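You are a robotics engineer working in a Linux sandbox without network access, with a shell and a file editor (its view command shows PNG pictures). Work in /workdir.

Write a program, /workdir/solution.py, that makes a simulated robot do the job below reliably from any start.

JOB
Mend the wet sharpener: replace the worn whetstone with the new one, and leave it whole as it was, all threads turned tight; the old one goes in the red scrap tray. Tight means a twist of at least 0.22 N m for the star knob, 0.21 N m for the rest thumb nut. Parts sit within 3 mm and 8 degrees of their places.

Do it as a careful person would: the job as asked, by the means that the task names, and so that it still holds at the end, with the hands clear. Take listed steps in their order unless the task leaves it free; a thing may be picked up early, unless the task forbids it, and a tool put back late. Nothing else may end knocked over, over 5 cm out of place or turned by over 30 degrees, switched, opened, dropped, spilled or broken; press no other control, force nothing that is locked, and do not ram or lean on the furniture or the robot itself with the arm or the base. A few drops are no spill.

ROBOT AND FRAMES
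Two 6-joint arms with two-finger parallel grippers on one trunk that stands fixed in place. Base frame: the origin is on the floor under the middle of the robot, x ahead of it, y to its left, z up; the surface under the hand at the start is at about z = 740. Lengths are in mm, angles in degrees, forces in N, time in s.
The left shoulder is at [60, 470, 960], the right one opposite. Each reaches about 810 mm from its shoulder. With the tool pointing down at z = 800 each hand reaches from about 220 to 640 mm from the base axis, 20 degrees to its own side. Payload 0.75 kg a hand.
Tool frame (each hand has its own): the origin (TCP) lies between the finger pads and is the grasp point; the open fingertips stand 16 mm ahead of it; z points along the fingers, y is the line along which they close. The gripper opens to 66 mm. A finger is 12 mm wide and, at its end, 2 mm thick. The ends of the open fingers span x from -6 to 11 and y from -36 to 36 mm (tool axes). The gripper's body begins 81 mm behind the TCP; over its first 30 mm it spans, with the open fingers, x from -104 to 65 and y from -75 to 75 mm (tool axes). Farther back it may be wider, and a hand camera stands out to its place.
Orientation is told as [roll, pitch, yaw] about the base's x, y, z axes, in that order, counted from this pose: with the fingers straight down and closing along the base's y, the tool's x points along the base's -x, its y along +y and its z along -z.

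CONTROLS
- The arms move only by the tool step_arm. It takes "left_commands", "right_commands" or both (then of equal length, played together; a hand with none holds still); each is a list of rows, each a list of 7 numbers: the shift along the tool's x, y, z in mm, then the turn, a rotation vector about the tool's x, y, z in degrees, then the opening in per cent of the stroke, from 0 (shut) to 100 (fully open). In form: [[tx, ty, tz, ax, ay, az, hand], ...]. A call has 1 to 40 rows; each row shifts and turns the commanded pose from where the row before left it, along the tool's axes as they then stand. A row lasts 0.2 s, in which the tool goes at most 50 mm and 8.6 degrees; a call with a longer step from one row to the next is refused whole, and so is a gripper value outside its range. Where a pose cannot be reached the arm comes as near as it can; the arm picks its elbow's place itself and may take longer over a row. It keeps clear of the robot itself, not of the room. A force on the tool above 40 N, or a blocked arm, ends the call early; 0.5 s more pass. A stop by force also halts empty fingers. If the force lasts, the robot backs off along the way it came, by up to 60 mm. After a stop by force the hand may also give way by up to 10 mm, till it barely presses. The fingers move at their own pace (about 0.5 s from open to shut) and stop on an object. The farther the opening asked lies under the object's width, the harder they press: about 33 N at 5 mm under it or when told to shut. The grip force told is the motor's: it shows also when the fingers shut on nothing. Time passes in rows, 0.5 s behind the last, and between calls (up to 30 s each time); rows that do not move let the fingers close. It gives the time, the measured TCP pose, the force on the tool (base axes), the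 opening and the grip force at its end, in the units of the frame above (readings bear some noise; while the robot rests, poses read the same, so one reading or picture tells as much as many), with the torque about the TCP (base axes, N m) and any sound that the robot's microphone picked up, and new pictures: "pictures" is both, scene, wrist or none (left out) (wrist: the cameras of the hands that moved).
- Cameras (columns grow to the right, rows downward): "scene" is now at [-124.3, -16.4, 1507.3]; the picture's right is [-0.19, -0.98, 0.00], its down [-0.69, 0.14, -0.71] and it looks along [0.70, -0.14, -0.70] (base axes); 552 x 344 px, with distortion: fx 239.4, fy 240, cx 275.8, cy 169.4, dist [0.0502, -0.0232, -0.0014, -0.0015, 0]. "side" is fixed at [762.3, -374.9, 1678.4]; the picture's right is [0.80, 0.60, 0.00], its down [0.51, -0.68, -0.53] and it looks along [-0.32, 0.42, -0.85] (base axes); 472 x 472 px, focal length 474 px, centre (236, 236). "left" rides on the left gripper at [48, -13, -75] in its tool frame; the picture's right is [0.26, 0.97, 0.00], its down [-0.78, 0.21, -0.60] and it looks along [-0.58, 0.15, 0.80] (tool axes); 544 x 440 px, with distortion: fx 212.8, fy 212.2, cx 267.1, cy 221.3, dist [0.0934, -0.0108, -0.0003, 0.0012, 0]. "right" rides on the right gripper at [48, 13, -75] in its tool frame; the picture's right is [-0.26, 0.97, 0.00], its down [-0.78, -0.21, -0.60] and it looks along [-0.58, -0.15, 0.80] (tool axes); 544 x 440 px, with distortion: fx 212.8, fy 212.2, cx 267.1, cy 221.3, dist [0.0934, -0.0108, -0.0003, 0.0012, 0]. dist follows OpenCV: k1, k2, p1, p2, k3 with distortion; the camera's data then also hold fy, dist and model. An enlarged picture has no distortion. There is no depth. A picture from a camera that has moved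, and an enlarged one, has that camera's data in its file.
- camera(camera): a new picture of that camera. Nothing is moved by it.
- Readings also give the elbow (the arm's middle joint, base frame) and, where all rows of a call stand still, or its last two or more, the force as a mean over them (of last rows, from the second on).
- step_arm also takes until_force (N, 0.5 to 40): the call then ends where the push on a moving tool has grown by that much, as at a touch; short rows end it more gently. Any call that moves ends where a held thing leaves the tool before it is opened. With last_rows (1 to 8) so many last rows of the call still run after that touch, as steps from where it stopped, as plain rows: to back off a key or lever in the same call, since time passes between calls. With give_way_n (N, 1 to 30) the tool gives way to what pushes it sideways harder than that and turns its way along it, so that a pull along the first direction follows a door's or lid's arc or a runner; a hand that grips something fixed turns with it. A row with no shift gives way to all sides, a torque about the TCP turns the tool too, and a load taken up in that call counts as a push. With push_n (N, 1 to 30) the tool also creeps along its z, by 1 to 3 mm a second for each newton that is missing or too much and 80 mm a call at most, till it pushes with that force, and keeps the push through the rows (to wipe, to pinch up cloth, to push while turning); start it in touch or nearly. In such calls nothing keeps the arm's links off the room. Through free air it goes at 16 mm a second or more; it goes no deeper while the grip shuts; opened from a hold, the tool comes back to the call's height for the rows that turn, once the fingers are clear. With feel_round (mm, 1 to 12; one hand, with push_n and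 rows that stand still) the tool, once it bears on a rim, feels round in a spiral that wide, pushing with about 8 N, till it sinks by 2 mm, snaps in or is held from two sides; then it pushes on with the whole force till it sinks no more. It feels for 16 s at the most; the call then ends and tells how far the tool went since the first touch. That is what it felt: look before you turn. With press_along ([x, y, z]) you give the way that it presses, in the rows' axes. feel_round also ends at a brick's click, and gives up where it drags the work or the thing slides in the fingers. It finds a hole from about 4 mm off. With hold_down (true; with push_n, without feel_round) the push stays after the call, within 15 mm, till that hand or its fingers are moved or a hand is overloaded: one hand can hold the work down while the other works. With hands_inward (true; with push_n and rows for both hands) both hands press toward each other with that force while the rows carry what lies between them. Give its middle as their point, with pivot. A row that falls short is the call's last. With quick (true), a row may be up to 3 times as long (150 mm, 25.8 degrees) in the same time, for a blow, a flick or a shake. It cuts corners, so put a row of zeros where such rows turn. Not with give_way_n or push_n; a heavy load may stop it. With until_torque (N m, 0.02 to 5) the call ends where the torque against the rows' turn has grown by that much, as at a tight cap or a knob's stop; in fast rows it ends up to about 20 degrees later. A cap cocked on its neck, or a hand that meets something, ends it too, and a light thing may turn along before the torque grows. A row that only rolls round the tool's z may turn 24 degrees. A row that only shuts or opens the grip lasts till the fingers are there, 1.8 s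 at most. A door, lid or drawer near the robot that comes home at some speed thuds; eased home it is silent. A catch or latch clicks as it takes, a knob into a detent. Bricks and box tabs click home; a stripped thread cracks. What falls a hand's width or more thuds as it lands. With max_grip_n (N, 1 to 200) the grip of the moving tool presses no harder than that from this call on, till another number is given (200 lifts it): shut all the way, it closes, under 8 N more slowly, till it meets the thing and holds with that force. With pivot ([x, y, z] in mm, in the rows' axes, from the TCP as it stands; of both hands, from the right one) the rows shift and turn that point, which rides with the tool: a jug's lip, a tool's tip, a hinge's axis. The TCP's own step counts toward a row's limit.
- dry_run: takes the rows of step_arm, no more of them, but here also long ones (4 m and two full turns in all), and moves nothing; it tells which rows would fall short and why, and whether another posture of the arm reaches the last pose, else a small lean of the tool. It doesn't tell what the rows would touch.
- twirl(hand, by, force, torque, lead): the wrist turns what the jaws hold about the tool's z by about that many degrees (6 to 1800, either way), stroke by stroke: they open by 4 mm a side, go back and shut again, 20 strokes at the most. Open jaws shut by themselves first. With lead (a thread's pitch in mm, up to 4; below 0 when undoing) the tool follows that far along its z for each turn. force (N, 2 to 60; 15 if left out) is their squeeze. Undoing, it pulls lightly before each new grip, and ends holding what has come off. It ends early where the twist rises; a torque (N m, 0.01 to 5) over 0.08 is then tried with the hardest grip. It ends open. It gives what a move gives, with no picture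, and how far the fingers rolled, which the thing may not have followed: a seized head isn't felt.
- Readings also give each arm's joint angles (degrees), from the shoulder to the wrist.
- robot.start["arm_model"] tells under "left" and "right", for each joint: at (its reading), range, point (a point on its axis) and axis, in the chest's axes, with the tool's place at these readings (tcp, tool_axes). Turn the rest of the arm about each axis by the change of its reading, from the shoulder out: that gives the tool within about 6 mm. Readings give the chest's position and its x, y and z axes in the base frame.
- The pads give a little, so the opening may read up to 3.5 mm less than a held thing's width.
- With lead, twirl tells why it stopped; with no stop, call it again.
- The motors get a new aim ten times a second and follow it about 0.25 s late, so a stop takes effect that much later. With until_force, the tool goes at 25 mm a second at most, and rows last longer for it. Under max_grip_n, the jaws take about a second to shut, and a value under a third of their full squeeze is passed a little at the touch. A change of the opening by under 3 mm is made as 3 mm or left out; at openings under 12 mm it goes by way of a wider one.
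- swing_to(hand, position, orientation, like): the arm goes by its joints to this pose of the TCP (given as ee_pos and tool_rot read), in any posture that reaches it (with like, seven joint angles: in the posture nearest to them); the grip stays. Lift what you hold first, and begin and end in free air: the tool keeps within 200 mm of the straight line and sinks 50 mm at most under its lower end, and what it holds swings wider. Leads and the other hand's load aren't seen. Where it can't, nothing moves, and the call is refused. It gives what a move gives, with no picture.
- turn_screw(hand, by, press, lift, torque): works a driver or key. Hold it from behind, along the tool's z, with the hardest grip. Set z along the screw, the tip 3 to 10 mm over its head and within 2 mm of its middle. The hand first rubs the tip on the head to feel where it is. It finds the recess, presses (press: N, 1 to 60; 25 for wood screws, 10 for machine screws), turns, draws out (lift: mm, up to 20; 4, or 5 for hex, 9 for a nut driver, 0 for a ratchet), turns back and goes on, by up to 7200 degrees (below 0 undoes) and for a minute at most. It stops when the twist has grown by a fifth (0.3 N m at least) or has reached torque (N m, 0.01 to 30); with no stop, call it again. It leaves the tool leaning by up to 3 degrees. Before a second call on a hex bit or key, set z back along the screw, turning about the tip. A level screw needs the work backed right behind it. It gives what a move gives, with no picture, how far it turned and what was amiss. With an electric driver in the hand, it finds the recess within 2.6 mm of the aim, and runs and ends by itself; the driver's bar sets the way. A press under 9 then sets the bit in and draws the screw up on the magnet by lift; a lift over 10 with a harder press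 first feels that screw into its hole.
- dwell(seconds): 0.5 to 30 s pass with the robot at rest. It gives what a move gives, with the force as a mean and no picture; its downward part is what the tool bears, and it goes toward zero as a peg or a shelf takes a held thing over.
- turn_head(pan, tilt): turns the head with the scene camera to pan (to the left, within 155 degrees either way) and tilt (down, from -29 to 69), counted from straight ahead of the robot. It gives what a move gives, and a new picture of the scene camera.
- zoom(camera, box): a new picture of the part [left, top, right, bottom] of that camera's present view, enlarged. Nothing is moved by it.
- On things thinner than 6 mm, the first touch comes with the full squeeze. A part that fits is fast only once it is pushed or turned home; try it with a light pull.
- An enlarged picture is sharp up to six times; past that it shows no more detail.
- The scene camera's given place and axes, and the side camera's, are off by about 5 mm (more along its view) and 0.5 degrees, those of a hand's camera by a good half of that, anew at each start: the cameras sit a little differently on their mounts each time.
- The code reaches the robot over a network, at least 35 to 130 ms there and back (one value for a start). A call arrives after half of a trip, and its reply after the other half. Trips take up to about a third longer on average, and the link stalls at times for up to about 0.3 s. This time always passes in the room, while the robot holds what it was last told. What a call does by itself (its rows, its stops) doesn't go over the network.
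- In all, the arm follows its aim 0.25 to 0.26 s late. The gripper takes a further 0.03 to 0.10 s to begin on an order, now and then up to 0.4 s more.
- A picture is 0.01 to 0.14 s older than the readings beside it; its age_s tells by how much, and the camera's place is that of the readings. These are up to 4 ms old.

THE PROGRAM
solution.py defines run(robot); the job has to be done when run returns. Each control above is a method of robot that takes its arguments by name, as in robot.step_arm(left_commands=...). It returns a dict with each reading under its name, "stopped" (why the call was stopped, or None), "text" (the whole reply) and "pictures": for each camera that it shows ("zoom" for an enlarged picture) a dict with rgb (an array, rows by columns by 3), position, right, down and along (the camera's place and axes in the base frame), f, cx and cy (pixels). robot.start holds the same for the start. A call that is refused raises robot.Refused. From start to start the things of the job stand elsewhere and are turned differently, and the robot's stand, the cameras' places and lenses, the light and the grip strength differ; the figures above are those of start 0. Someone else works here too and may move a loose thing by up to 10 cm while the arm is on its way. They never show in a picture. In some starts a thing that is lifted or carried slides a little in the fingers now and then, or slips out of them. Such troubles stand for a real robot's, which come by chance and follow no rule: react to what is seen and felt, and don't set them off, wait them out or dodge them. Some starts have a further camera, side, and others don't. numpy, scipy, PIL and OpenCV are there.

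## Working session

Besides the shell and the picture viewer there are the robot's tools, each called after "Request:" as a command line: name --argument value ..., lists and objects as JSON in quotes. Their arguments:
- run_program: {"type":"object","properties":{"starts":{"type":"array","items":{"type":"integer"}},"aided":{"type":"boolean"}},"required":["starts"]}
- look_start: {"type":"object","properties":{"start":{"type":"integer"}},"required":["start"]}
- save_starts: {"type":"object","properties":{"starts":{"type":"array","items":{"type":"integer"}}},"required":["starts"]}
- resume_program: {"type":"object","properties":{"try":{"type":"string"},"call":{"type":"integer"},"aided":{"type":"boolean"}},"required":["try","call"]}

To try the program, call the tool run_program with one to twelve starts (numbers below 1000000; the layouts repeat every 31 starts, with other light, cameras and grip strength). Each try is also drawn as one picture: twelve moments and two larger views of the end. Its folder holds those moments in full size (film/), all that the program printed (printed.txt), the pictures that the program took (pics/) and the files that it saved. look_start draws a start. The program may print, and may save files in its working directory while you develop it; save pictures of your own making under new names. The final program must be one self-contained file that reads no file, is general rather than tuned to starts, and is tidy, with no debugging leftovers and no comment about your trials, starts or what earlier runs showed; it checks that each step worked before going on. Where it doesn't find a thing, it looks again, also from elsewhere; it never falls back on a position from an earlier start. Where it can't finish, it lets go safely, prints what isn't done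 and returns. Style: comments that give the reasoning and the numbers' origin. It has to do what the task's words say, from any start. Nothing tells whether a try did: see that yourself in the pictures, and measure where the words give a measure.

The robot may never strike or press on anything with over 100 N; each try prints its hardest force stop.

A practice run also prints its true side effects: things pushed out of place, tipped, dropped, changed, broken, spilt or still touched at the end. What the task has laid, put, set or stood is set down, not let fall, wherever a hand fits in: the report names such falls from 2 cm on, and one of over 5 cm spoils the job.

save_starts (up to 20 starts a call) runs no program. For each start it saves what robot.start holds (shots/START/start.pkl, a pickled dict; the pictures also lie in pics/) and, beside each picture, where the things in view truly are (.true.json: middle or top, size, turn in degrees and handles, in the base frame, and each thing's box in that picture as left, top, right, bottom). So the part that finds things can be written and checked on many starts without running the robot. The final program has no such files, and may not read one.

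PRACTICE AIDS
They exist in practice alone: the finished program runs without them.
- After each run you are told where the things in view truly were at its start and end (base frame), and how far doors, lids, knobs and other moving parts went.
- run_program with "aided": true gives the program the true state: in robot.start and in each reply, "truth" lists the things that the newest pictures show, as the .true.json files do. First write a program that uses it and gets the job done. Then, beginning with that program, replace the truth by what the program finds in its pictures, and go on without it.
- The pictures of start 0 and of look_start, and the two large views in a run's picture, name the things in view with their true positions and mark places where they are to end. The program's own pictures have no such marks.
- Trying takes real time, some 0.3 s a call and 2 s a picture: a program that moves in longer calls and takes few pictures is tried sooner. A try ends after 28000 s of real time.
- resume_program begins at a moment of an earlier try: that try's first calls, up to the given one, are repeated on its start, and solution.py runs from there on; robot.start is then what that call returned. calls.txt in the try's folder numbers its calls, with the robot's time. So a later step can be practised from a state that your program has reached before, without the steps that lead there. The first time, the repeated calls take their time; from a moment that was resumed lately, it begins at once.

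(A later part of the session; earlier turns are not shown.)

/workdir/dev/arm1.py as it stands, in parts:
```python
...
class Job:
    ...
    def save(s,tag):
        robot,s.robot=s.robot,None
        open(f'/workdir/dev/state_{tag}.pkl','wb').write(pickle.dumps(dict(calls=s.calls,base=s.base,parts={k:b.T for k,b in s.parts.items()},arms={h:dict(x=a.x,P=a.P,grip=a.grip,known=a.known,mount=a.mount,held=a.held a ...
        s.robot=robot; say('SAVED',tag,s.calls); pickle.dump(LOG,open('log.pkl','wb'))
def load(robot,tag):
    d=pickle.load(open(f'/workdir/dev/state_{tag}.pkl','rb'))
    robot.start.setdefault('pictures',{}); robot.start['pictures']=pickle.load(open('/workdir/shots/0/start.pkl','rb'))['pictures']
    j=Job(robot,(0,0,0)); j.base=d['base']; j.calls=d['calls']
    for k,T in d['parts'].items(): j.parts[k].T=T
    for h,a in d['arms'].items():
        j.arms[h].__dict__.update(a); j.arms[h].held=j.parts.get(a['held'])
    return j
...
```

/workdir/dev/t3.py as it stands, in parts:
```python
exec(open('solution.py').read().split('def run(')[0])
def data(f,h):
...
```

View /workdir/start0/pics/000_side.png

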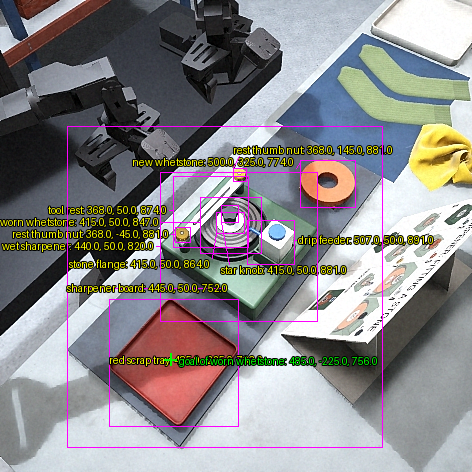

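View /workdir/start0/pics/000_scene.png

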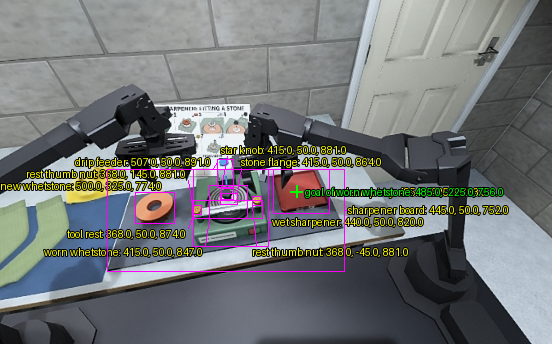

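```bash
cd /workdir && cat dev/t5.py dev/t6.py; cat dev/e7.py dev/e6.py; cat dev/vis1.py | sed -n 150,181p; python3 -c "
import pickle
d=pickle.load(open('runs/022_start0/id.pkl','rb'))
print(d['out'][3]['r']['text']); print(d['start'].keys()); print(d['start']['arm_model'])
"
```

```text
src=open('dev/t3.py').read().split("if __name__")[0]; exec(src)
from scipy.optimize import least_squares
F=lambda h,q: frame(*fk(h,q)[::-1])
rows=[]
for f,h in [('runs/022_start0/id.pkl','left'),('runs/022_start0/id.pkl','right'),('runs/022_start42/id.pkl','left'),('runs/022_start42/id.pkl','right')]:
    tag,c,q,qr,tau,o=data(f,h); st=pickle.load(open(f,'rb'))['start']; p0=np.array(st[h+'_ee_pos']); tag=np.array(tag)
    print(h,p0,st[h+'_tool_rot'],qread(st,h))
    C0=frame(R0,p0+[-0.6,0,9]); M0=frame(*pose(st,h)[::-1])
    cc=np.array([ik(h,*(lambda T:(T[:3,3],T[:3,:3]))(C0@inv(M0)@k['C'][h])) for k in o])
    qq=(q+qr)/2
    for i in range(1,len(o)):
        T=F(h,qq[i]); el=np.array(o[i]['r'][h+'_elbow']); sh=np.array([60,470*SIDE[h],960]); w=apply(T,(0,0,-L3)); out=unit((w-sh)*[1,1,0])
        rows.append((f+h,tag[i],o[i]['n'],cc[i],cc[i]-cc[i-1],qq[i],qq[i]-qq[i-1],tau[i],[(el-sh)@out,(w-el)@out,(T[:3,3]-w)@out],J:=jac(h,qq[i])))
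key=np.array([r[0] for r in rows]); tag=np.array([r[1] for r in rows]); n=np.array([r[2] for r in rows]); c,dc,q,dq,tau,lev,J=(np.array([r[k] for r in rows]) for k in range(3,10))
for j in range(6):
    m=(np.abs(dq[:,j])>.35)&(tag!='far'); s=np.sign(dq[:,j]); e=(c-q)[:,j]
    grav=np.degrees(J[:,2,j])/500
    X=np.c_[s,s*np.abs(dc[:,j])/n,s*np.abs(grav),np.ones(len(s)),lev/300,grav]
    b=np.linalg.lstsq(X[m],e[m],rcond=None)[0]; r=(e-X@b)
    print(j,'s,s*v,s*g,1,lev,g',b,'res',r[m].std().round(3),[ (t,r[m&np.char.startswith(tag,t)].std().round(2)) for t in('sine','rand')],'lag1',np.corrcoef(r[1:][m[1:]&m[:-1]],r[:-1][m[1:]&m[:-1]])[0,1].round(2), [r[m&(key==k)].mean().round(2) for k in np.unique(key)])
    X=np.c_[s,np.ones(len(s)),grav]; b=np.linalg.lstsq(X[m],tau[m,j],rcond=None)[0]; print('    tau',b,(tau[:,j]-X@b)[m].std().round(2), np.corrcoef((tau[:,j]-X@b)[m],r[m])[0,1].round(2))
# reset
for h in SIDE:
    tag,c,q,qr,tau,o=data('runs/022_start41/id.pkl',h); k=[i for i,x in enumerate(o) if x['r']['stopped']][0]
    Mk=frame(*pose(o[k]['r'],h)[::-1]); idx=range(k+1,k+80)
    cc=np.array([ik(h,*(lambda T:(T[:3,3],T[:3,:3]))(Mk@inv(o[k]['C'][h])@o[i]['C'][h])) for i in idx])
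    print(h,k,'after reset c-q',(cc-q[list(idx)]).mean(0),(cc-q[list(idx)])[:3])
tag,c,q,qr,tau,o=data('runs/022_start0/id.pkl','left'); st=pickle.load(open('runs/022_start0/id.pkl','rb'))['start']
print(o[0]['r']['text'])
src=open('dev/t3.py').read().split("if __name__")[0]; exec(src)
from scipy.optimize import least_squares
F=lambda h,q: frame(*fk(h,q)[::-1])
sets=[]
for f,h in [('runs/022_start0/id.pkl','left'),('runs/022_start0/id.pkl','right'),('runs/022_start42/id.pkl','left'),('runs/022_start42/id.pkl','right'),('runs/022_start41/id.pkl','left'),('runs/022_start41/id.pkl','right')]:
    d=pickle.load(open(f,'rb')); o=d['out']; st=d['start']
    if '41' in f:
        k=80; Mk=frame(*pose(o[k]['r'],h)[::-1])
        sets.append((f+'a',h,st,[x['C'][h] for x in o[:80]],[x['r'] for x in o[:80]]))
        sets.append((f+'b',h,o[k]['r'],[Mk@inv(o[k]['C'][h])@x['C'][h] for x in o[81:]],[x['r'] for x in o[81:]]))
    else: sets.append((f,h,st,[x['C'][h] for x in o],[x['r'] for x in o]))
def levers(h,q):
    J=jac(h,q); return np.degrees(J[2])/500
pre=[]
for f,h,st,C,Rr in sets:
    M=[frame(*pose(r,h)[::-1]) for r in Rr]; q=np.array([(ik(h,m[:3,3],m[:3,:3])+qread(r,h))/2 for m,r in zip(M,Rr)])
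    c=np.array([ik(h,T[:3,3],T[:3,:3]) for T in C]); p0=np.array(st[h+'_ee_pos'])
    S=np.array([[(ik(h,*(lambda T:(T[:3,3],T[:3,:3]))(shifted(T,e*.1,p0)))-cc)/.1 for e in np.eye(6)] for T,cc in zip(C,c)])
    pre.append((q,c,S,np.array([levers(h,k) for k in q]),qread(st,h),np.array([jac(h,k) for k in q])))
def sim(p,off,g):
    q,c,S,L,prev,J=p; cc=c+np.einsum('k,nkj->nj',off,S); out=[]
    for i in range(len(c)):
        b=g[:6]+g[6:12]*np.abs(L[i]); d=g[12:18]*L[i]+g[18:24]
        prev=np.clip(prev,cc[i]+d-b,cc[i]+d+b); out.append(prev)
    return np.array(out)
def res(x,flat=True):
    R=[(p[0]-sim(p,x[24+6*k:30+6*k],x[:24]))[3:] for k,p in enumerate(pre)]
    return np.r_[np.concatenate(R).ravel()/.15,x[:24]*np.r_[[1]*6,[3]*6,[.3]*6,[30]*6],x[24:]*.05] if flat else R
x0=np.r_[.3,.2,.3,.15,.15,.15,0,.5,0,0,0,0,np.zeros(12+6*len(pre))]
s=least_squares(res,x0,max_nfev=15,diff_step=None); x=s.x
print('b0',x[:6],'\nb1',x[6:12],'\nd',x[12:18],x[18:24])
for k,(R,p) in enumerate(zip(res(x,0),pre)): print(sets[k][:2],'off',x[24+6*k:30+6*k],'\n   sd',R.std(0),'cart',np.einsum('nij,nj->ni',p[5][3:],R).std(0),'lag',[np.corrcoef(R[1:,j],R[:-1,j])[0,1].round(2) for j in range(6)])
print(pre[0][3][[5,90,170]])
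def run(robot):
    j=load(robot,'nut9'); a=j.arms['left']; b=j.arms['right']; P=j.parts; t=time.time()
    a.jaws(45); O=a.grip
    def level(z):
        T=a.tool(); e=np.array([-46.8,95.2,z])-T[:3,3]; say('  level',e); return [[*map(float,T[:3,:3].T@e),0,0,0,O]]
    a.send(level(143)+rolls(-160-roll_at(a),O))
    for i in range(8):
        a.send(level(143)+still(0)); r0=roll_at(a)
        r=a.send(rolls(320,0),until_torque=.25); j.tell('left'); say(roll_at(a)-r0)
        if r['stopped']: break
        a.send(still(O)+rolls(-320,O)); a.grip=O
    a.grip=0; j.save('nut10'); j.truth('nut')
    for i in range(12):
        r=a.send(rolls(2,0)+still(0,2)); say(roll_at(a),r['left_ft_torque'])
        if abs(r['left_ft_torque'][2])>.6: break
    j.tell('left'); j.truth('nut'); say(time.time()-t)
    for i in range(16):
        r=a.send(rolls(-2,0)+still(0,2)); say(roll_at(a),r['left_ft_torque'])
    j.truth('nut')
    a.jaws(45); r=j.do('twirl',hand='left',by=180,lead=1.25,force=30,torque=.35); j.tell('left'); j.truth('nut'); j.save('nut11')
def run(robot):
    j=load(robot,'nut7'); a=j.arms['left']; b=j.arms['right']; P=j.parts; t=time.time()
    about=a.inhand[:3,3]
    def rep(): e=apply(a.tool(),about)-[-47,95,137]; say('TEST',e,j.last['left_wrist_force'],j.last['time_s']); return e
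    for k in range(4):
        D=at(-46.5,95.5,137)@inv(a.inhand)
        approach(a,up(D,4),.8,2,about=about); rep()
        a.send(still(0,8),push_n=6,feel_round=4); e=rep()
        if k>0 and e[2]<-7: break
        a.go(up(a.tool(),32),step=6)
    a.held=None; a.jaws(48); O=a.grip; P['nutL'].T=at(-47,95,128)
    G=down((-46.8,95.2,142),20); a.go(up(G,8)); approach(a,G,rise=12); j.tell('left')
    a.send(rolls(-160-roll_at(a),O)); j.tell('left'); j.save('nut8')
    for i in range(8):
        a.jaws(0); r0=roll_at(a)
        r=a.send(rolls(320,0),until_torque=.12); j.tell('left'); say(roll_at(a)-r0)
        if r['stopped']: break
        a.send(still(O)+rolls(-320,O)); a.grip=O
        if i in (0,3): j.truth('nut')
    j.save('nut9')
    for i in range(10):
        r=a.send(rolls(2,0)+still(0,2)); say(roll_at(a),r['left_ft_torque'])
        if abs(r['left_ft_torque'][2])>.4: break
    j.truth('nut'); say(time.time()-t)
    """riders: function of the camera pose giving the bodies that ride with it."""
    T0=view.T.copy(); H0=np.diag(1/np.square(spread))
    for reach in reaches:
        P,uv,n,tone=outline(view,bodies,riders(view.T))
        if len(P)<10: return 0,0,H0
        at,w=peaks(*contrast(view,uv,n,tone,reach)); piv=view.T[:3,3].copy()
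        x,H,hit=settle(-sway(view,P,n,piv),at,w,np.geomspace(reach/2,.7,7),H0,-H0@offset(view.T,T0))
        view.T=shifted(view.T,x,piv)
    return hit.mean(),hit.sum(),H
def gradients(view,blur):
    L=cv2.GaussianBlur(view.lab,(0,0),blur)
    return cv2.Sobel(L,-1,1,0)/8*2.5*blur,cv2.Sobel(L,-1,0,1)/8*2.5*blur
def score(view,grad,uv,n,tone):
    m=uv.astype(np.float32); gx,gy=(cv2.remap(g,m[...,0],m[...,1],cv2.INTER_LINEAR) for g in grad)
    g=-(gx*n[...,:1]+gy*n[...,1:]); cross=np.linalg.norm(gx*n[...,1:]-gy*n[...,:1],axis=-1)
    s=np.where(tone.any(1),np.maximum((g*tone).sum(-1),0),.5*np.linalg.norm(g,axis=-1))
    s=np.maximum(s-cross,0)
    return (s/(s+8)).mean(-1)
def search_camera(view,bodies,riders,span,step):
    P,uv,n,tone=outline(view,bodies,riders(view.T),spacing=8)
    grad=gradients(view,max(1,np.radians(step)*view.f[0]*.6)); g=np.arange(-span,span+.01,step)
    V=np.array([(a,b,c) for a in g for b in g for c in g[np.abs(g)<=.6*span][::2]])
    Rs=turn(V@view.T[:3,:3].T); eye=view.T[:3,3]
    S=score(view,grad,view.project(np.einsum('kji,nj->kni',Rs,P-eye)+eye),n,tone)
    view.T[:3,:3]=Rs[S.argmax()]@view.T[:3,:3]
    return S.max()
def draw(view,bodies,others=(),zoom=2,col=(255,0,255),im=None):
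    if im is None: im=cv2.resize(view.rgb,None,fx=zoom,fy=zoom,interpolation=cv2.INTER_CUBIC)
    P,uv,n,tone=outline(view,bodies,others,spacing=3)
    for u,t in zip(uv,tone):
        q=np.round((u+.5)*zoom-.5).astype(int); im[max(q[1],0):q[1]+2,max(q[0],0):q[0]+2]=col if t.any() else (0,255,255)
    return im
time_s: 6.5
left_ee_pos: [385.5, 159.2, 949.1]
left_tool_rot: [1.0, 3.9, 1.6]
left_wrist_force: [0.4, -0.2, 1.3]
left_ft_torque: [-0.02, -0.06, -0.05]
left_finger_gap: 65.9
left_grasp_force: 0.0
left_joint angles: [42.7, 22.4, 0.0, 80.3, 2.1, 80.8, 43.8]
left_elbow: [184.9, 355.1, 1215.0]
right_ee_pos: [386.1, -159.3, 950.5]
right_tool_rot: [-0.8, 3.9, -1.5]
right_wrist_force: [0.5, 0.8, 1.5]
right_ft_torque: [0.01, -0.04, 0.09]
right_finger_gap: 65.9
right_grasp_force: 0.0
right_joint angles: [42.7, 22.4, 0.0, 80.2, 2.2, 80.8, 43.7]
right_elbow: [184.0, -354.8, 1215.1]
left joints allow a turn about the tool's z of: [220.0, -130.0]
right joints allow a turn about the tool's z of: [130.0, -220.0]
chest position: [0.1, -0.1, 960.1]
chest axes: [[1.0, 0.0, 0.0], [0.0, 1.0, 0.0], [0.0, 0.0, 1.0]]
head pan, tilt: [-11.2, 44.5]
dict_keys(['stopped', 'text', 'time_s', 'left_ee_pos', 'left_tool_rot', 'left_wrist_force', 'left_ft_torque', 'left_finger_gap', 'left_grasp_force', 'left_joint angles', 'left_elbow', 'right_ee_pos', 'right_tool_rot', 'right_wrist_force', 'right_ft_torque', 'right_finger_gap', 'right_grasp_force', 'right_joint angles', 'right_elbow', 'chest position', 'chest axes', 'head pan, tilt', 'arm_model'])
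{'left': {'at': [50.44, 9.83, 0.0, 71.41, 0.04, 99.9, 50.3], 'range': [[-175.0, 175.0], [-104.0, 70.0], [0.0, 0.0], [2.0, 178.0], [-175.0, 175.0], [-105.0, 126.0], [-175.0, 175.0]], 'point': [[60.0, 470.0, -48.1], [60.0, 470.0, 0.0], [60.0, 470.0, 0.0], [130.0, 385.3, 285.4], [255.9, 232.9, 315.9], [318.8, 156.7, 331.1], [317.4, 158.2, 226.4]], 'axis': [[0.0, 0.0, -1.0], [0.771, 0.6368, 0.0], [0.0, 0.0, 0.0], [0.771, 0.6368, 0.0], [-0.6294, 0.762, -0.1523], [0.7711, 0.6367, -0.0007], [0.0132, -0.0149, 0.9998]], 'slides': [False, False, False, False, False, False, False], 'tcp': [316.2, 159.6, 131.4], 'tool_axes': [[-0.9999, 0.0018, 0.0125], [0.002, 0.9999, 0.0149], [-0.0124, 0.0149, -0.9998]]}, 'right': {'at': [61.29, 21.52, 0.0, 63.9, 0.09, 95.75, 60.78], 'range': [[-175.0, 175.0], [-104.0, 70.0], [0.0, 0.0], [2.0, 178.0], [-175.0, 175.0], [-105.0, 126.0], [-175.0, 175.0]], 'point': [[60.0, -470.0, -48.0], [60.0, -470.0, 0.0], [60.0, -470.0, 0.0], [139.5, -324.9, 257.2], [235.2, -150.0, 273.2], [283.1, -62.6, 281.2], [281.9, -64.4, 176.5]], 'axis': [[0.0, 0.0, 1.0], [-0.8771, 0.4803, 0.0], [0.0, 0.0, 0.0], [-0.8771, 0.4803, 0.0], [0.4788, 0.8743, 0.0799], [-0.8771, 0.4802, 0.0016], [-0.0112, -0.0171, -0.9998]], 'slides': [False, False, False, False, False, False, False], 'tcp': [281.0, -66.0, 81.5], 'tool_axes': [[-0.9999, -0.0082, 0.0105], [-0.0084, 0.9998, -0.017], [-0.0104, -0.0171, -0.9998]]}}
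```

```bash
cd /workdir && cat runs/020_start0/printed.txt | cut -c1-330 | tail -60; cat runs/021_start0/printed.txt | cut -c1-300 | head -50
```

```text
  look 194 0.9 941 innov [ 0.29 -0.48 -0.07  0.07  0.11  0.02] left [ 0.2  -0.2   0.02  0.04  0.07  0.01]
  approach [-0.5 -0.5  0.8] [-0.55 -0.54  0.76  0.29  0.22  0.4 ]
  look 197 0.91 920 innov [ 0.29 -0.08 -0.15  0.04  0.09  0.01] left [ 0.16 -0.07  0.02  0.02  0.06  0.  ]
  TEXT 198  F [3.5, -6.0, 1.1] [0.02, -0.01, 0.01] gap 32.4 32.9 tool [  0.72   0.47 146.96  -0.48  -0.29  -0.39]
  rise 2 [ 0.53 -0.65 -2.28 -0.23 -0.18 -0.02] [0.0, -0.3, -1.6] 32.4
  look 201 0.93 736 innov [ 0.46 -0.18  0.53  0.05  0.11  0.03] left [ 0.33 -0.13  0.18  0.05  0.11  0.01]
  TRUE star knob [  0.   1. 165.] 34.0 0 [155. 176.]
  look 204 0.95 95 innov [-0.39 -0.97  0.5   0.58  0.35  0.03] left [ 0.34 -1.1   0.51  0.49  0.3   0.08]
  approach [-1.  -2.1  0.8] [ 0.3 -2.8  0.6] [ 0.63 -0.13  0.75  0.08 -0.06 -0.27]
  TEXT 209  F [-2.8, 1.9, 6.4] [-0.13, 0.04, -0.02] gap 32.4 33.1 tool [ 50.89 373.71  21.05  -0.48  -0.33  -0.05]
  look 212 0.57 92 innov [-2.01  1.8  -3.56 -0.24 -1.02 -0.32] left [-1.66  0.94 -2.48 -0.37 -1.04 -0.16]
  TRUE star knob [ 50. 374.  10.] 34.0 0 [ 0. 21.]
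  look 215 0.93 960 innov [-0.29 -0.5   1.08 -0.06  0.03  0.09] left [ 0.02 -0.18  0.14  0.02  0.03  0.05]
  look 218 0.92 941 innov [ 0.39 -0.24  0.22 -0.02  0.07  0.03] left [ 0.21 -0.1   0.08  0.    0.07  0.02]
  approach [-0.1 -0.6  1.2] [-0.11 -0.57  1.22  0.08  0.06  0.06]
  look 221 0.94 952 innov [ 0.15 -0.3  -0.21  0.11  0.09 -0.  ] left [ 0.12 -0.16  0.01  0.06  0.05  0.  ]
  TEXT 222  F [-2.2, 1.7, 1.6] [0.02, -0.05, 0.04] gap 25.1 33.4 tool [ -0.24   0.58 125.32   0.08   0.18  -0.17]
  rise 2 [ 0.79 -1.85  1.46 -0.66 -0.55  0.05] [0.4, -1.1, -2.9] 25.1
  look 225 0.9 674 innov [ 0.14 -0.52  0.29  0.08 -0.02  0.12] left [ 0.06 -0.3   0.04  0.07  0.    0.07]
  TRUE stone flange [ -1.   3. 153.] -91.0 1 [146. 161.]
  look 228 0.85 87 innov [-2.89  3.49  0.08 -0.13 -0.36  0.85] left [-1.82  1.09 -0.14 -0.22 -0.33  0.8 ]
  approach [ 1.7 -2.9  1.7] [1.9 0.3 1.8] [ 1.86  0.27  1.82 -0.19 -0.39  0.11]
  TEXT 232  F [-3.2, 0.8, 2.4] [0.02, -0.01, 0.03] gap 25.1 32.8 tool [139.   359.99  21.9    0.26   0.26  -0.2 ]
  look 235 0.4 50 innov [-2.43 -1.07 -2.36 -0.26 -1.27  0.84] left [-2.43 -1.07 -2.36 -0.26 -1.27  0.84]
  TRUE stone flange [140. 358.   7.] -95.0 0 [ 0. 14.]
  look 238 0.87 848 innov [-0.83 -2.1  -0.58  0.24  0.05  0.07] left [-0.01 -0.72 -0.16  0.16  0.    0.09]
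SAVED stone 240
[-22.68 -38.98 111.  ] 587.21
  look 242 0.91 768 innov [-0.96 -0.42 -0.81 -0.16 -0.08 -0.2 ] left [-0.19  0.11 -0.1  -0.04 -0.08 -0.1 ]
  approach [ 0.8 -0.7  1.9] [ 0.7 -1.7 -5.9] [ 1.8 -1.3 -2.9] [ 0.5 -2.7 -8.9] [ 0.18  0.33  2.1   0.17  0.05 -0.04]
  look 249 0.89 736 innov [ 1.51  1.06  0.3  -0.16  0.36 -0.02] left [ 0.5   0.43  0.15 -0.11  0.21  0.03]
  TEXT 250  F [2.0, 2.9, 5.5] [-0.18, 0.18, 0.01] gap 38.9 33.2 tool [-21.94 -38.64 108.57  -0.03   0.3  -33.84]
  STOPPED 251 stopped in row 9 (right hand): the held thing left the tool; the commanded pose is now the measured one
  rise 2 [ 0.34  1.76 -1.2  -0.36  0.36  0.07] [-3.4, -4.0, -0.4] 0.0
  look 253 0.95 166 innov [-1.16 -0.56 -0.    0.14 -0.08  0.05] left [-0.5  -0.66 -0.06  0.11 -0.09 -0.02]
  TRUE worn whetstone [ -7. -10.  99.] -91.0 6 [ 80. 118.]
SAVED stone2 254
  look 256 0.56 37 innov [ 1.44  2.69 -1.81 -0.94 -0.04  0.58] left [ 0.05  2.35 -1.35 -0.84  0.    0.49]
  TRUE worn whetstone [ -7. -10.  99.] -91.0 6 [ 80. 118.]
  look 259 0.94 61 innov [ 1.39  3.66  0.56 -0.86 -0.04  0.39] left [ 0.42  3.62  0.66 -0.78  0.03  0.34]
  approach [ 0.8 -1.3 -1.1] [ 0.81 -1.28 -1.13  0.01 -0.04  0.08]
  TEXT 262  F [-1.0, 0.4, 0.9] [-0.07, 0.03, -0.03] gap 0.0 24.6 tool [  47.64 -312.31   25.79   -0.02    0.44  -33.91]
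  look 265 0.19 133 innov [-0.6   3.46 -1.6  -1.14 -0.11  0.29] left [-0.6   3.46 -1.6  -1.14 -0.11  0.29]
  TRUE worn whetstone [ -7. -10.  99.] -91.0 6 [ 80. 118.]
  look 269 0.73 316 innov [ 0.21 -0.51  0.75 -0.01  0.05  0.13] left [ 0.18 -0.36  0.3   0.03  0.06  0.09]
  look 271 0.74 295 innov [-0.2   0.71  0.61 -0.05  0.03 -0.01] left [-0.06  0.29  0.11 -0.03  0.02 -0.01]
  look 273 0.83 366 innov [-0.78 -0.41 -0.23  0.01 -0.29 -0.18] left [-0.57 -0.12 -0.28  0.04 -0.18 -0.08]
SAVED stone3 273
  fingers 0.98 102 [-3.14 -0.96 -0.62  0.    0.   -0.  ]
  look 2 0.85 769 innov [-2.41 -5.78 -3.85  1.   -2.46  1.51] left [-0.03 -0.05 -0.02  0.01 -0.01  0.  ]
  look 4 0.9 797 innov [ 0.62 -0.27  0.4   0.14  0.02 -0.03] left [ 0.05 -0.08  0.09  0.04  0.01 -0.01]
===== -60 0 -1 10
  look 6 0.87 54 innov [ 0.71 -0.32  0.33  0.4   0.12 -0.18] left [ 0.31  0.01  0.04  0.    0.06 -0.04]
stone (np.float64(0.8755980861244019), np.int64(183)) [ 85.02 275.47  11.56]
  TRUE new whetstone [ 85. 275.  22.] -90.0 0 [12. 32.]
  approach [-0.3 -1.7  0.8] [-1.8 -2.7 -0.5] [-0.6 -1.  -0. ] [ 0.1 -0.2  0.4] [ 0.06 -0.18  0.39  0.12  0.05 -0.16]
  look 13 0.92 217 innov [ 0.92 -0.1   1.29  0.06  0.49 -0.05] left [ 0.14  0.04  0.17 -0.02  0.11 -0.01]
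  TEXT 14  F [-0.6, 1.5, 3.2] [-0.11, 0.06, 0.09] gap 39.2 33.0 tool [ 47.66 250.49  38.17   0.14   0.23 -60.01]
  TRUE new whetstone [ 84. 275.  22.] -90.0 0 [12. 32.]
  TEXT 16  F [4.5, -1.5, -3.2] [0.01, -0.26, -0.11] gap 39.2 33.1 tool [ 45.52 250.89  38.35   0.22   0.93 -60.28]
  TRUE new whetstone [ 82. 276.  22.] -90.0 0 [12. 33.]
  TEXT 18  F [3.8, -1.3, -6.8] [-0.12, 0.15, -0.04] gap 39.2 33.0 tool [ 39.79 252.45  40.96  -0.22   2.58 -60.09]
  TRUE new whetstone [ 76. 277.  24.] -90.0 2 [12. 37.]
  TEXT 20  F [0.8, -0.7, -7.4] [-0.15, 0.13, -0.03] gap 39.2 32.8 tool [ 37.85 253.26  48.64  -0.28   3.02 -60.12]
  TRUE new whetstone [ 74. 278.  31.] -90.0 2 [18. 45.]
  TEXT 22  F [1.9, 0.5, -7.8] [-0.13, 0.14, -0.03] gap 39.2 33.0 tool [ 36.49 253.42  58.13  -0.29   3.16 -59.97]
  TRUE new whetstone [ 73. 279.  41.] -90.0 2 [28. 54.]
  TEXT 24  F [0.0, -0.4, -6.8] [-0.16, 0.18, 0.0] gap 39.2 33.3 tool [ 35.85 253.58  68.82  -0.25   3.16 -59.81]
  TRUE new whetstone [ 72. 279.  52.] -90.0 2 [38. 65.]
  look 26 0.88 36 innov [ 0.09 -0.12  0.03 -0.03 -0.03  0.03] left [ 0.02 -0.13 -0.05 -0.01 -0.01  0.03]
  held 0.89 161 [ 0.09 -0.46  0.08 -0.16 -0.68  0.02] at [ 71.85 278.74  41.96   0.55   2.12   0.11]
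  TEXT 28  F [0.5, 0.3, -7.1] [-0.12, 0.13, 0.05] gap 39.2 33.4 tool [ 34.97 252.9  100.1   -0.53   2.92 -60.04]
  TRUE new whetstone [ 71. 278.  83.] -90.0 2 [70. 95.]
  TRUE new whetstone [ 92. 270.  45.] -90.0 2 [31. 59.]
  TEXT 32  F [0.2, 0.7, 1.3] [-0.07, 0.31, 0.06] gap 39.2 32.6 tool [ 48.82 249.91  38.39   0.26  -0.36 -60.22]
  TRUE new whetstone [ 85. 275.  22.] -90.0 0 [12. 33.]
  TRUE new whetstone [ 85. 275.  22.] -90.0 0 [12. 32.]
===== -60 0 -1 4
  look 38 0.87 54 innov [ 0.07 -0.4  -0.31 -0.01  0.06 -0.03] left [ 0.2  -0.37 -0.17 -0.02  0.02 -0.02]
stone (np.float64(0.863849765258216), np.int64(184)) [ 85.6  274.22  12.11]
  TRUE new whetstone [ 85. 275.  22.] -90.0 0 [12. 32.]
  approach [ 0.  -2.7  0. ] [ 1.  -0.9  0.9] [ 2.4 -1.   1.1] [-2.   1.6 -1.1] [ 1.03 -0.64 -0.57  0.06 -0.23  0.04]
  look 46 0.9 199 innov [ 1.64 -0.8   0.73  0.09  0.25 -0.23] left [ 0.42 -0.03  0.29  0.06  0.17 -0.13]
  TEXT 47  F [0.1, 0.0, 7.3] [-0.14, 0.33, 0.09] gap 39.2 32.7 tool [ 48.36 249.25  32.64   0.02   0.13 -59.96]
  TRUE new whetstone [ 84. 274.  22.] -91.0 0 [12. 32.]
  TEXT 49  F [3.2, -0.5, -3.5] [-0.2, -0.25, 0.01] gap 39.2 32.7 tool [ 46.73 250.03  33.05   0.18   0.78 -60.23]
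  TRUE new whetstone [ 82. 275.  22.] -91.0 0 [12. 32.]
  TEXT 51  F [3.2, -2.2, -6.4] [-0.14, 0.13, -0.04] gap 39.2 33.1 tool [ 42.08 251.15  36.97  -0.16   1.99 -60.06]
  TRUE new whetstone [ 78. 276.  25.] -91.0 1 [14. 37.]
  TEXT 53  F [2.0, -0.8, -6.2] [-0.14, 0.13, -0.03] gap 39.2 33.0 tool [ 40.42 251.84  45.67  -0.23   2.42 -59.9 ]
  TRUE new whetstone [ 76. 277.  31.] -93.0 3 [17. 46.]
  TEXT 55  F [0.6, -1.2, -7.5] [-0.13, 0.13, -0.04] gap 38.9 33.0 tool [ 39.26 252.22  54.16  -0.22   2.57 -59.95]
  TRUE new whetstone [ 74. 278.  40.] -93.0 3 [25. 55.]
  TEXT 57  F [1.1, -1.2, -6.7] [-0.1, 0.12, 0.05] gap 38.9 33.0 tool [ 37.36 251.82  64.11  -0.58   2.73 -60.19]
  TRUE new whetstone [ 73. 277.  50.] -93.0 3 [35. 65.]
  look 59 0.93 38 innov [-0.17  0.27 -0.1  -0.01  0.02  0.05] left [-0.17  0.24 -0.06 -0.01  0.    0.04]
  held 0.87 152 [-0.27 -0.56  2.11 -0.85  1.08  0.01] at [ 73.38 276.59  40.31   2.     2.2   -0.24]
  TEXT 61  F [1.0, -0.2, -5.9] [-0.11, 0.14, 0.02] gap 38.9 32.8 tool [ 37.43 251.79  94.67  -0.62   2.49 -60.22]
```

```bash
cd /workdir && cp solution.py dev/old_solution.py && sed -i "s/open('solution.py')/open('dev\/old_solution.py')/" dev/t*.py && cat dev/t3.py | head -12; time python3 dev/t6.py; python3 - <<'E'
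import pickle
d=pickle.load(open('runs/022_start41/id.pkl','rb'))
for i in (79,80,81): print(d['out'][i]['r']['text'][:900]); print()
s=pickle.load(open('shots/0/start.pkl','rb'))
for k,p in s['pictures'].items(): print(k,{a:b for a,b in p.items() if a!='rgb'})
E
```

```text
exec(open('dev/old_solution.py').read().split('def run(')[0])
def data(f,h):
    d=pickle.load(open(f,'rb')); o=d['out']
    c=np.array([ik(h,x['C'][h][:3,3],x['C'][h][:3,:3]) for x in o])
    q=np.array([ik(h,*pose(x['r'],h)) for x in o]); qr=np.array([qread(x['r'],h) for x in o])
    tau=np.array([torques(x['r'],h,qq) for x,qq in zip(o,q)])
    return [x['tag'] for x in o],c,q,qr,tau,o
if __name__=='__main__':
    W=np.full((1200,1800,3),255,np.uint8)
    for row,(f,h) in enumerate([('runs/022_start0/id.pkl','left'),('runs/022_start0/id.pkl','right'),('runs/022_start42/id.pkl','left'),('runs/022_start42/id.pkl','right')]):
        tag,c,q,qr,tau,o=data(f,h); print('ik vs read',np.abs(q-qr).max(0))
        for j in range(6):
b0 [0.29 0.16 0.28 0.18 0.12 0.29] 
b1 [-0.    0.55  0.23 -0.1   0.32 -0.  ] 
d [-0.   -1.35 -0.24 -2.59 -1.79  0.  ] [-0.    0.04  0.05  0.12  0.15 -0.14]
('runs/022_start0/id.pkl', 'left') off [-0.66  0.57  7.61 -0.95 -0.91  0.07] 
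   sd [0.11 0.15 0.24 0.16 0.18 0.23] cart [1.04 0.81 1.17 0.16 0.22 0.18] lag [np.float64(0.4), np.float64(0.64), np.float64(0.66), np.float64(0.2), np.float64(0.3), np.float64(0.31)]
('runs/022_start0/id.pkl', 'right') off [-1.07 -0.71  9.77  1.16 -0.74 -0.1 ] 
   sd [0.1  0.16 0.18 0.14 0.2  0.2 ] cart [0.83 0.72 1.11 0.16 0.21 0.17] lag [np.float64(0.43), np.float64(0.74), np.float64(0.6), np.float64(0.21), np.float64(0.32), np.float64(0.29)]
('runs/022_start42/id.pkl', 'left') off [-0.37  0.25  7.1  -0.86 -0.85  0.  ] 
   sd [0.1  0.13 0.19 0.15 0.17 0.21] cart [0.82 0.75 0.88 0.14 0.18 0.17] lag [np.float64(0.38), np.float64(0.62), np.float64(0.6), np.float64(0.09), np.float64(0.14), np.float64(0.12)]
('runs/022_start42/id.pkl', 'right') off [-1.27 -0.63  8.88  1.07 -0.76 -0.11] 
   sd [0.1  0.14 0.15 0.16 0.19 0.23] cart [0.78 0.64 1.22 0.16 0.21 0.18] lag [np.float64(0.39), np.float64(0.68), np.float64(0.39), np.float64(0.22), np.float64(0.27), np.float64(0.32)]
('runs/022_start41/id.pkla', 'left') off [-0.34  0.83 10.83 -1.21 -0.77  0.05] 
   sd [0.1  0.16 0.23 0.12 0.19 0.17] cart [0.67 0.83 1.03 0.17 0.16 0.16] lag [np.float64(0.46), np.float64(0.59), np.float64(0.45), np.float64(0.13), np.float64(0.11), np.float64(0.12)]
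('runs/022_start41/id.pklb', 'left') off [ 4.01 -4.42  6.49 -0.49 -1.18  0.06] 
   sd [0.1  0.1  0.2  0.16 0.18 0.2 ] cart [0.84 0.76 1.07 0.15 0.2  0.15] lag [np.float64(0.48), np.float64(0.48), np.float64(0.47), np.float64(0.32), np.float64(0.16), np.float64(0.22)]
('runs/022_start41/id.pkla', 'right') off [-0.82 -0.98  7.32  0.18 -1.13 -0.05] 
   sd [0.07 0.12 0.18 0.13 0.17 0.14] cart [0.65 0.58 1.11 0.16 0.19 0.15] lag [np.float64(0.1), np.float64(0.5), np.float64(0.5), np.float64(0.17), np.float64(0.43), np.float64(0.06)]
('runs/022_start41/id.pklb', 'right') off [ 6.86 -0.35  9.5   0.64 -1.43 -0.68] 
   sd [0.57 0.47 0.76 0.67 0.87 0.51] cart [9.15 1.5  7.4  0.78 1.92 0.35] lag [np.float64(0.88), np.float64(0.89), np.float64(0.91), np.float64(0.87), np.float64(0.9), np.float64(0.83)]
[[ 0.   -0.88 -0.53  0.02  0.05  0.  ]
 [ 0.   -0.53 -0.36  0.01  0.05  0.  ]
 [ 0.   -0.9  -0.55 -0.11 -0.01  0.  ]]
time_s: 86.8
left_ee_pos: [419.6, 155.6, 955.5]
left_tool_rot: [-0.1, -4.2, 2.5]
left_wrist_force: [-2.0, 1.6, -1.1]
left_ft_torque: [-0.02, 0.01, -0.06]
left_finger_gap: 65.9
left_grasp_force: 0.0
left_joint angles: [42.3, 23.2, 0.0, 77.9, -2.9, 76.0, 45.4]
left_elbow: [188.1, 353.9, 1212.1]
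right_ee_pos: [405.0, -147.0, 946.8]
right_tool_rot: [2.1, -0.6, 2.0]
right_wrist_force: [-1.6, -1.3, -0.3]
right_ft_torque: [-0.01, 0.05, -0.03]
right_finger_gap: 65.9
right_grasp_force: 0.1
right_joint angles: [42.6, 23.4, 0.0, 79.2, 1.3, 75.6, 40.2]
right_elbow: [188.1, -351.8, 1212.0]
left joints allow a turn about the tool's z of: [220.0, -130.0]
right joints allow a turn about the tool's z of: [130.0, -210.0]
chest position: [0.1, 0.0, 960.0]
chest axes: [[1.0, 0.0, 0.0], [0.0, 1.0, 0.0], [0.0, 0.0, 1.0]]
head pan, tilt: [-11.1, 49.5]

time_s: 89.9
left_ee_pos: [351.5, 245.5, 883.6]
left_tool_rot: [0.3, -1.2, -26.7]
left_wrist_force: [-2.2, 3.3, -1.0]
left_ft_torque: [0.01, 0.02, -0.01]
left_finger_gap: 65.9
left_grasp_force: 0.0
left_joint angles: [37.9, 10.1, 0.0, 112.5, -0.6, 56.4, 11.5]
left_elbow: [148.1, 402.1, 1245.0]
right_ee_pos: [365.7, -211.3, 903.0]
right_tool_rot: [1.6, -8.8, 32.0]
right_wrist_force: [0.2, 0.6, -0.8]
right_ft_torque: [0.09, -0.07, 0.16]
right_finger_gap: 65.9
right_grasp_force: 0.0
right_joint angles: [40.0, 9.3, 0.0, 109.8, 0.4, 52.0, 7.6]
right_elbow: [142.0, -401.1, 1245.9]
left joints allow a turn about the tool's z of: [180.0, -160.0]
right joints allow a turn about the tool's z of: [160.0, -180.0]
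chest position: [0.1, 0.0, 960.0]
chest axes: [[1.0, -0.0002, -0.0001], [0.0002, 1.0, 0.0], [0.0001, 0.0, 1.0]]
head pan, tilt: [-11.1, 49.5]
stops so far: 1, the hardest at 48 N
stopped in

time_s: 90.7
left_ee_pos: [352.2, 245.1, 883.9]
left_tool_rot: [0.4, -1.1, -26.7]
left_wrist_force: [-2.3, 1.8, -0.1]
left_mean force: [-2.69, 2.25, 0.5]
left_ft_torque: [-0.02, 0.01, -0.03]
left_finger_gap: 65.9
left_grasp_force: 0.0
left_joint angles: [37.9, 10.3, 0.0, 112.2, -0.7, 56.5, 11.6]
left_elbow: [148.1, 401.0, 1245.1]
right_ee_pos: [365.9, -211.7, 903.9]
right_tool_rot: [1.5, -8.6, 31.9]
right_wrist_force: [-0.5, 0.7, -0.8]
right_mean force: [0.01, -0.32, -0.41]
right_ft_torque: [0.05, -0.06, 0.12]
right_finger_gap: 65.9
right_grasp_force: 0.0
right_joint angles: [40.0, 9.4, 0.0, 109.6, 0.3, 52.4, 7.8]
right_elbow: [142.0, -401.1, 1245.9]
left joints allow a turn about the tool's z of: [180.0, -160.0]
right joints allow a turn about the tool's z of: [160.0, -180.0]
chest position: [0.1, 0.0, 960.0]
chest axes: [[1.0, 0.0, -0.0001], [0.0, 1.0, 0.0], [0.0001, 0.0, 1.0]]
head pa

scene {'position': array([-124.3,  -16.4, 1507.3]), 'right': array([-0.1935, -0.9811,  0.    ]), 'down': array([-0.6874,  0.1356, -0.7135]), 'along': array([ 0.7   , -0.1381, -0.7006]), 'f': 239.4, 'cx': 275.8, 'cy': 169.4, 'fy': 240.0, 'dist': array([ 0.0502, -0.0232, -0.0014, -0.0015,  0.    ]), 'model': 'radial', 'age_s': 0.029}
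right {'position': array([ 233. ,  -53. , 1115.9]), 'right': array([ 0.2483,  0.9685, -0.0178]), 'down': array([ 0.7829, -0.1898,  0.5924]), 'along': array([ 0.5704, -0.1611, -0.8055]), 'f': 212.8, 'cx': 267.1, 'cy': 221.3, 'fy': 212.2, 'dist': array([ 0.0934, -0.0108, -0.0003,  0.0012,  0.    ]), 'model': 'radial', 'age_s': 0.023}
left {'position': array([ 268.6,  146.4, 1167.4]), 'right': array([-0.254 ,  0.967 ,  0.0186]), 'down': array([0.7828, 0.1943, 0.5911]), 'along': array([ 0.5679,  0.1647, -0.8064]), 'f': 212.8, 'cx': 267.1, 'cy': 221.3, 'fy': 212.2, 'dist': array([ 0.0934, -0.0108, -0.0003,  0.0012,  0.    ]), 'model': 'radial', 'age_s': 0.032}
side {'position': array([ 762.3, -374.9, 1678.4]), 'right': array([0.7976, 0.6032, 0.    ]), 'down': array([ 0.5123, -0.6774, -0.528 ]), 'along': array([-0.3185,  0.4211, -0.8493]), 'f': 473.8, 'cx': 236.0, 'cy': 236.0, 'age_s': 0.029}
real	0m12.889s
user	0m14.301s
sys	0m0.196s
```

```bash
cd /workdir && ls shots/*/pics/000_side.png | wc -l; python3 - <<'E'
import pickle,numpy as np
from PIL import Image,ImageDraw
W=Image.new('RGB',(1680,1440))
for s in range(31):
    st=pickle.load(open(f'shots/{s}/start.pkl','rb'))
    p=st['pictures']['scene']; im=Image.fromarray(p['rgb'])
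    c=[t for t in __import__('json').load(open(f'shots/{s}/pics/000_scene.true.json'))['things'] if t['name']=='sharpener board'][0]['box']
    x,y=(c[0]+c[2])//2,(c[1]+c[3])//2
    im=im.crop((x-168,y-115,x+168,y+90)); ImageDraw.Draw(im).text((3,3),str(s),fill=(255,255,0)); W.paste(im,(s%5*336,s//5*205))
W.save('v/a.png')
E
```

```text
40
```

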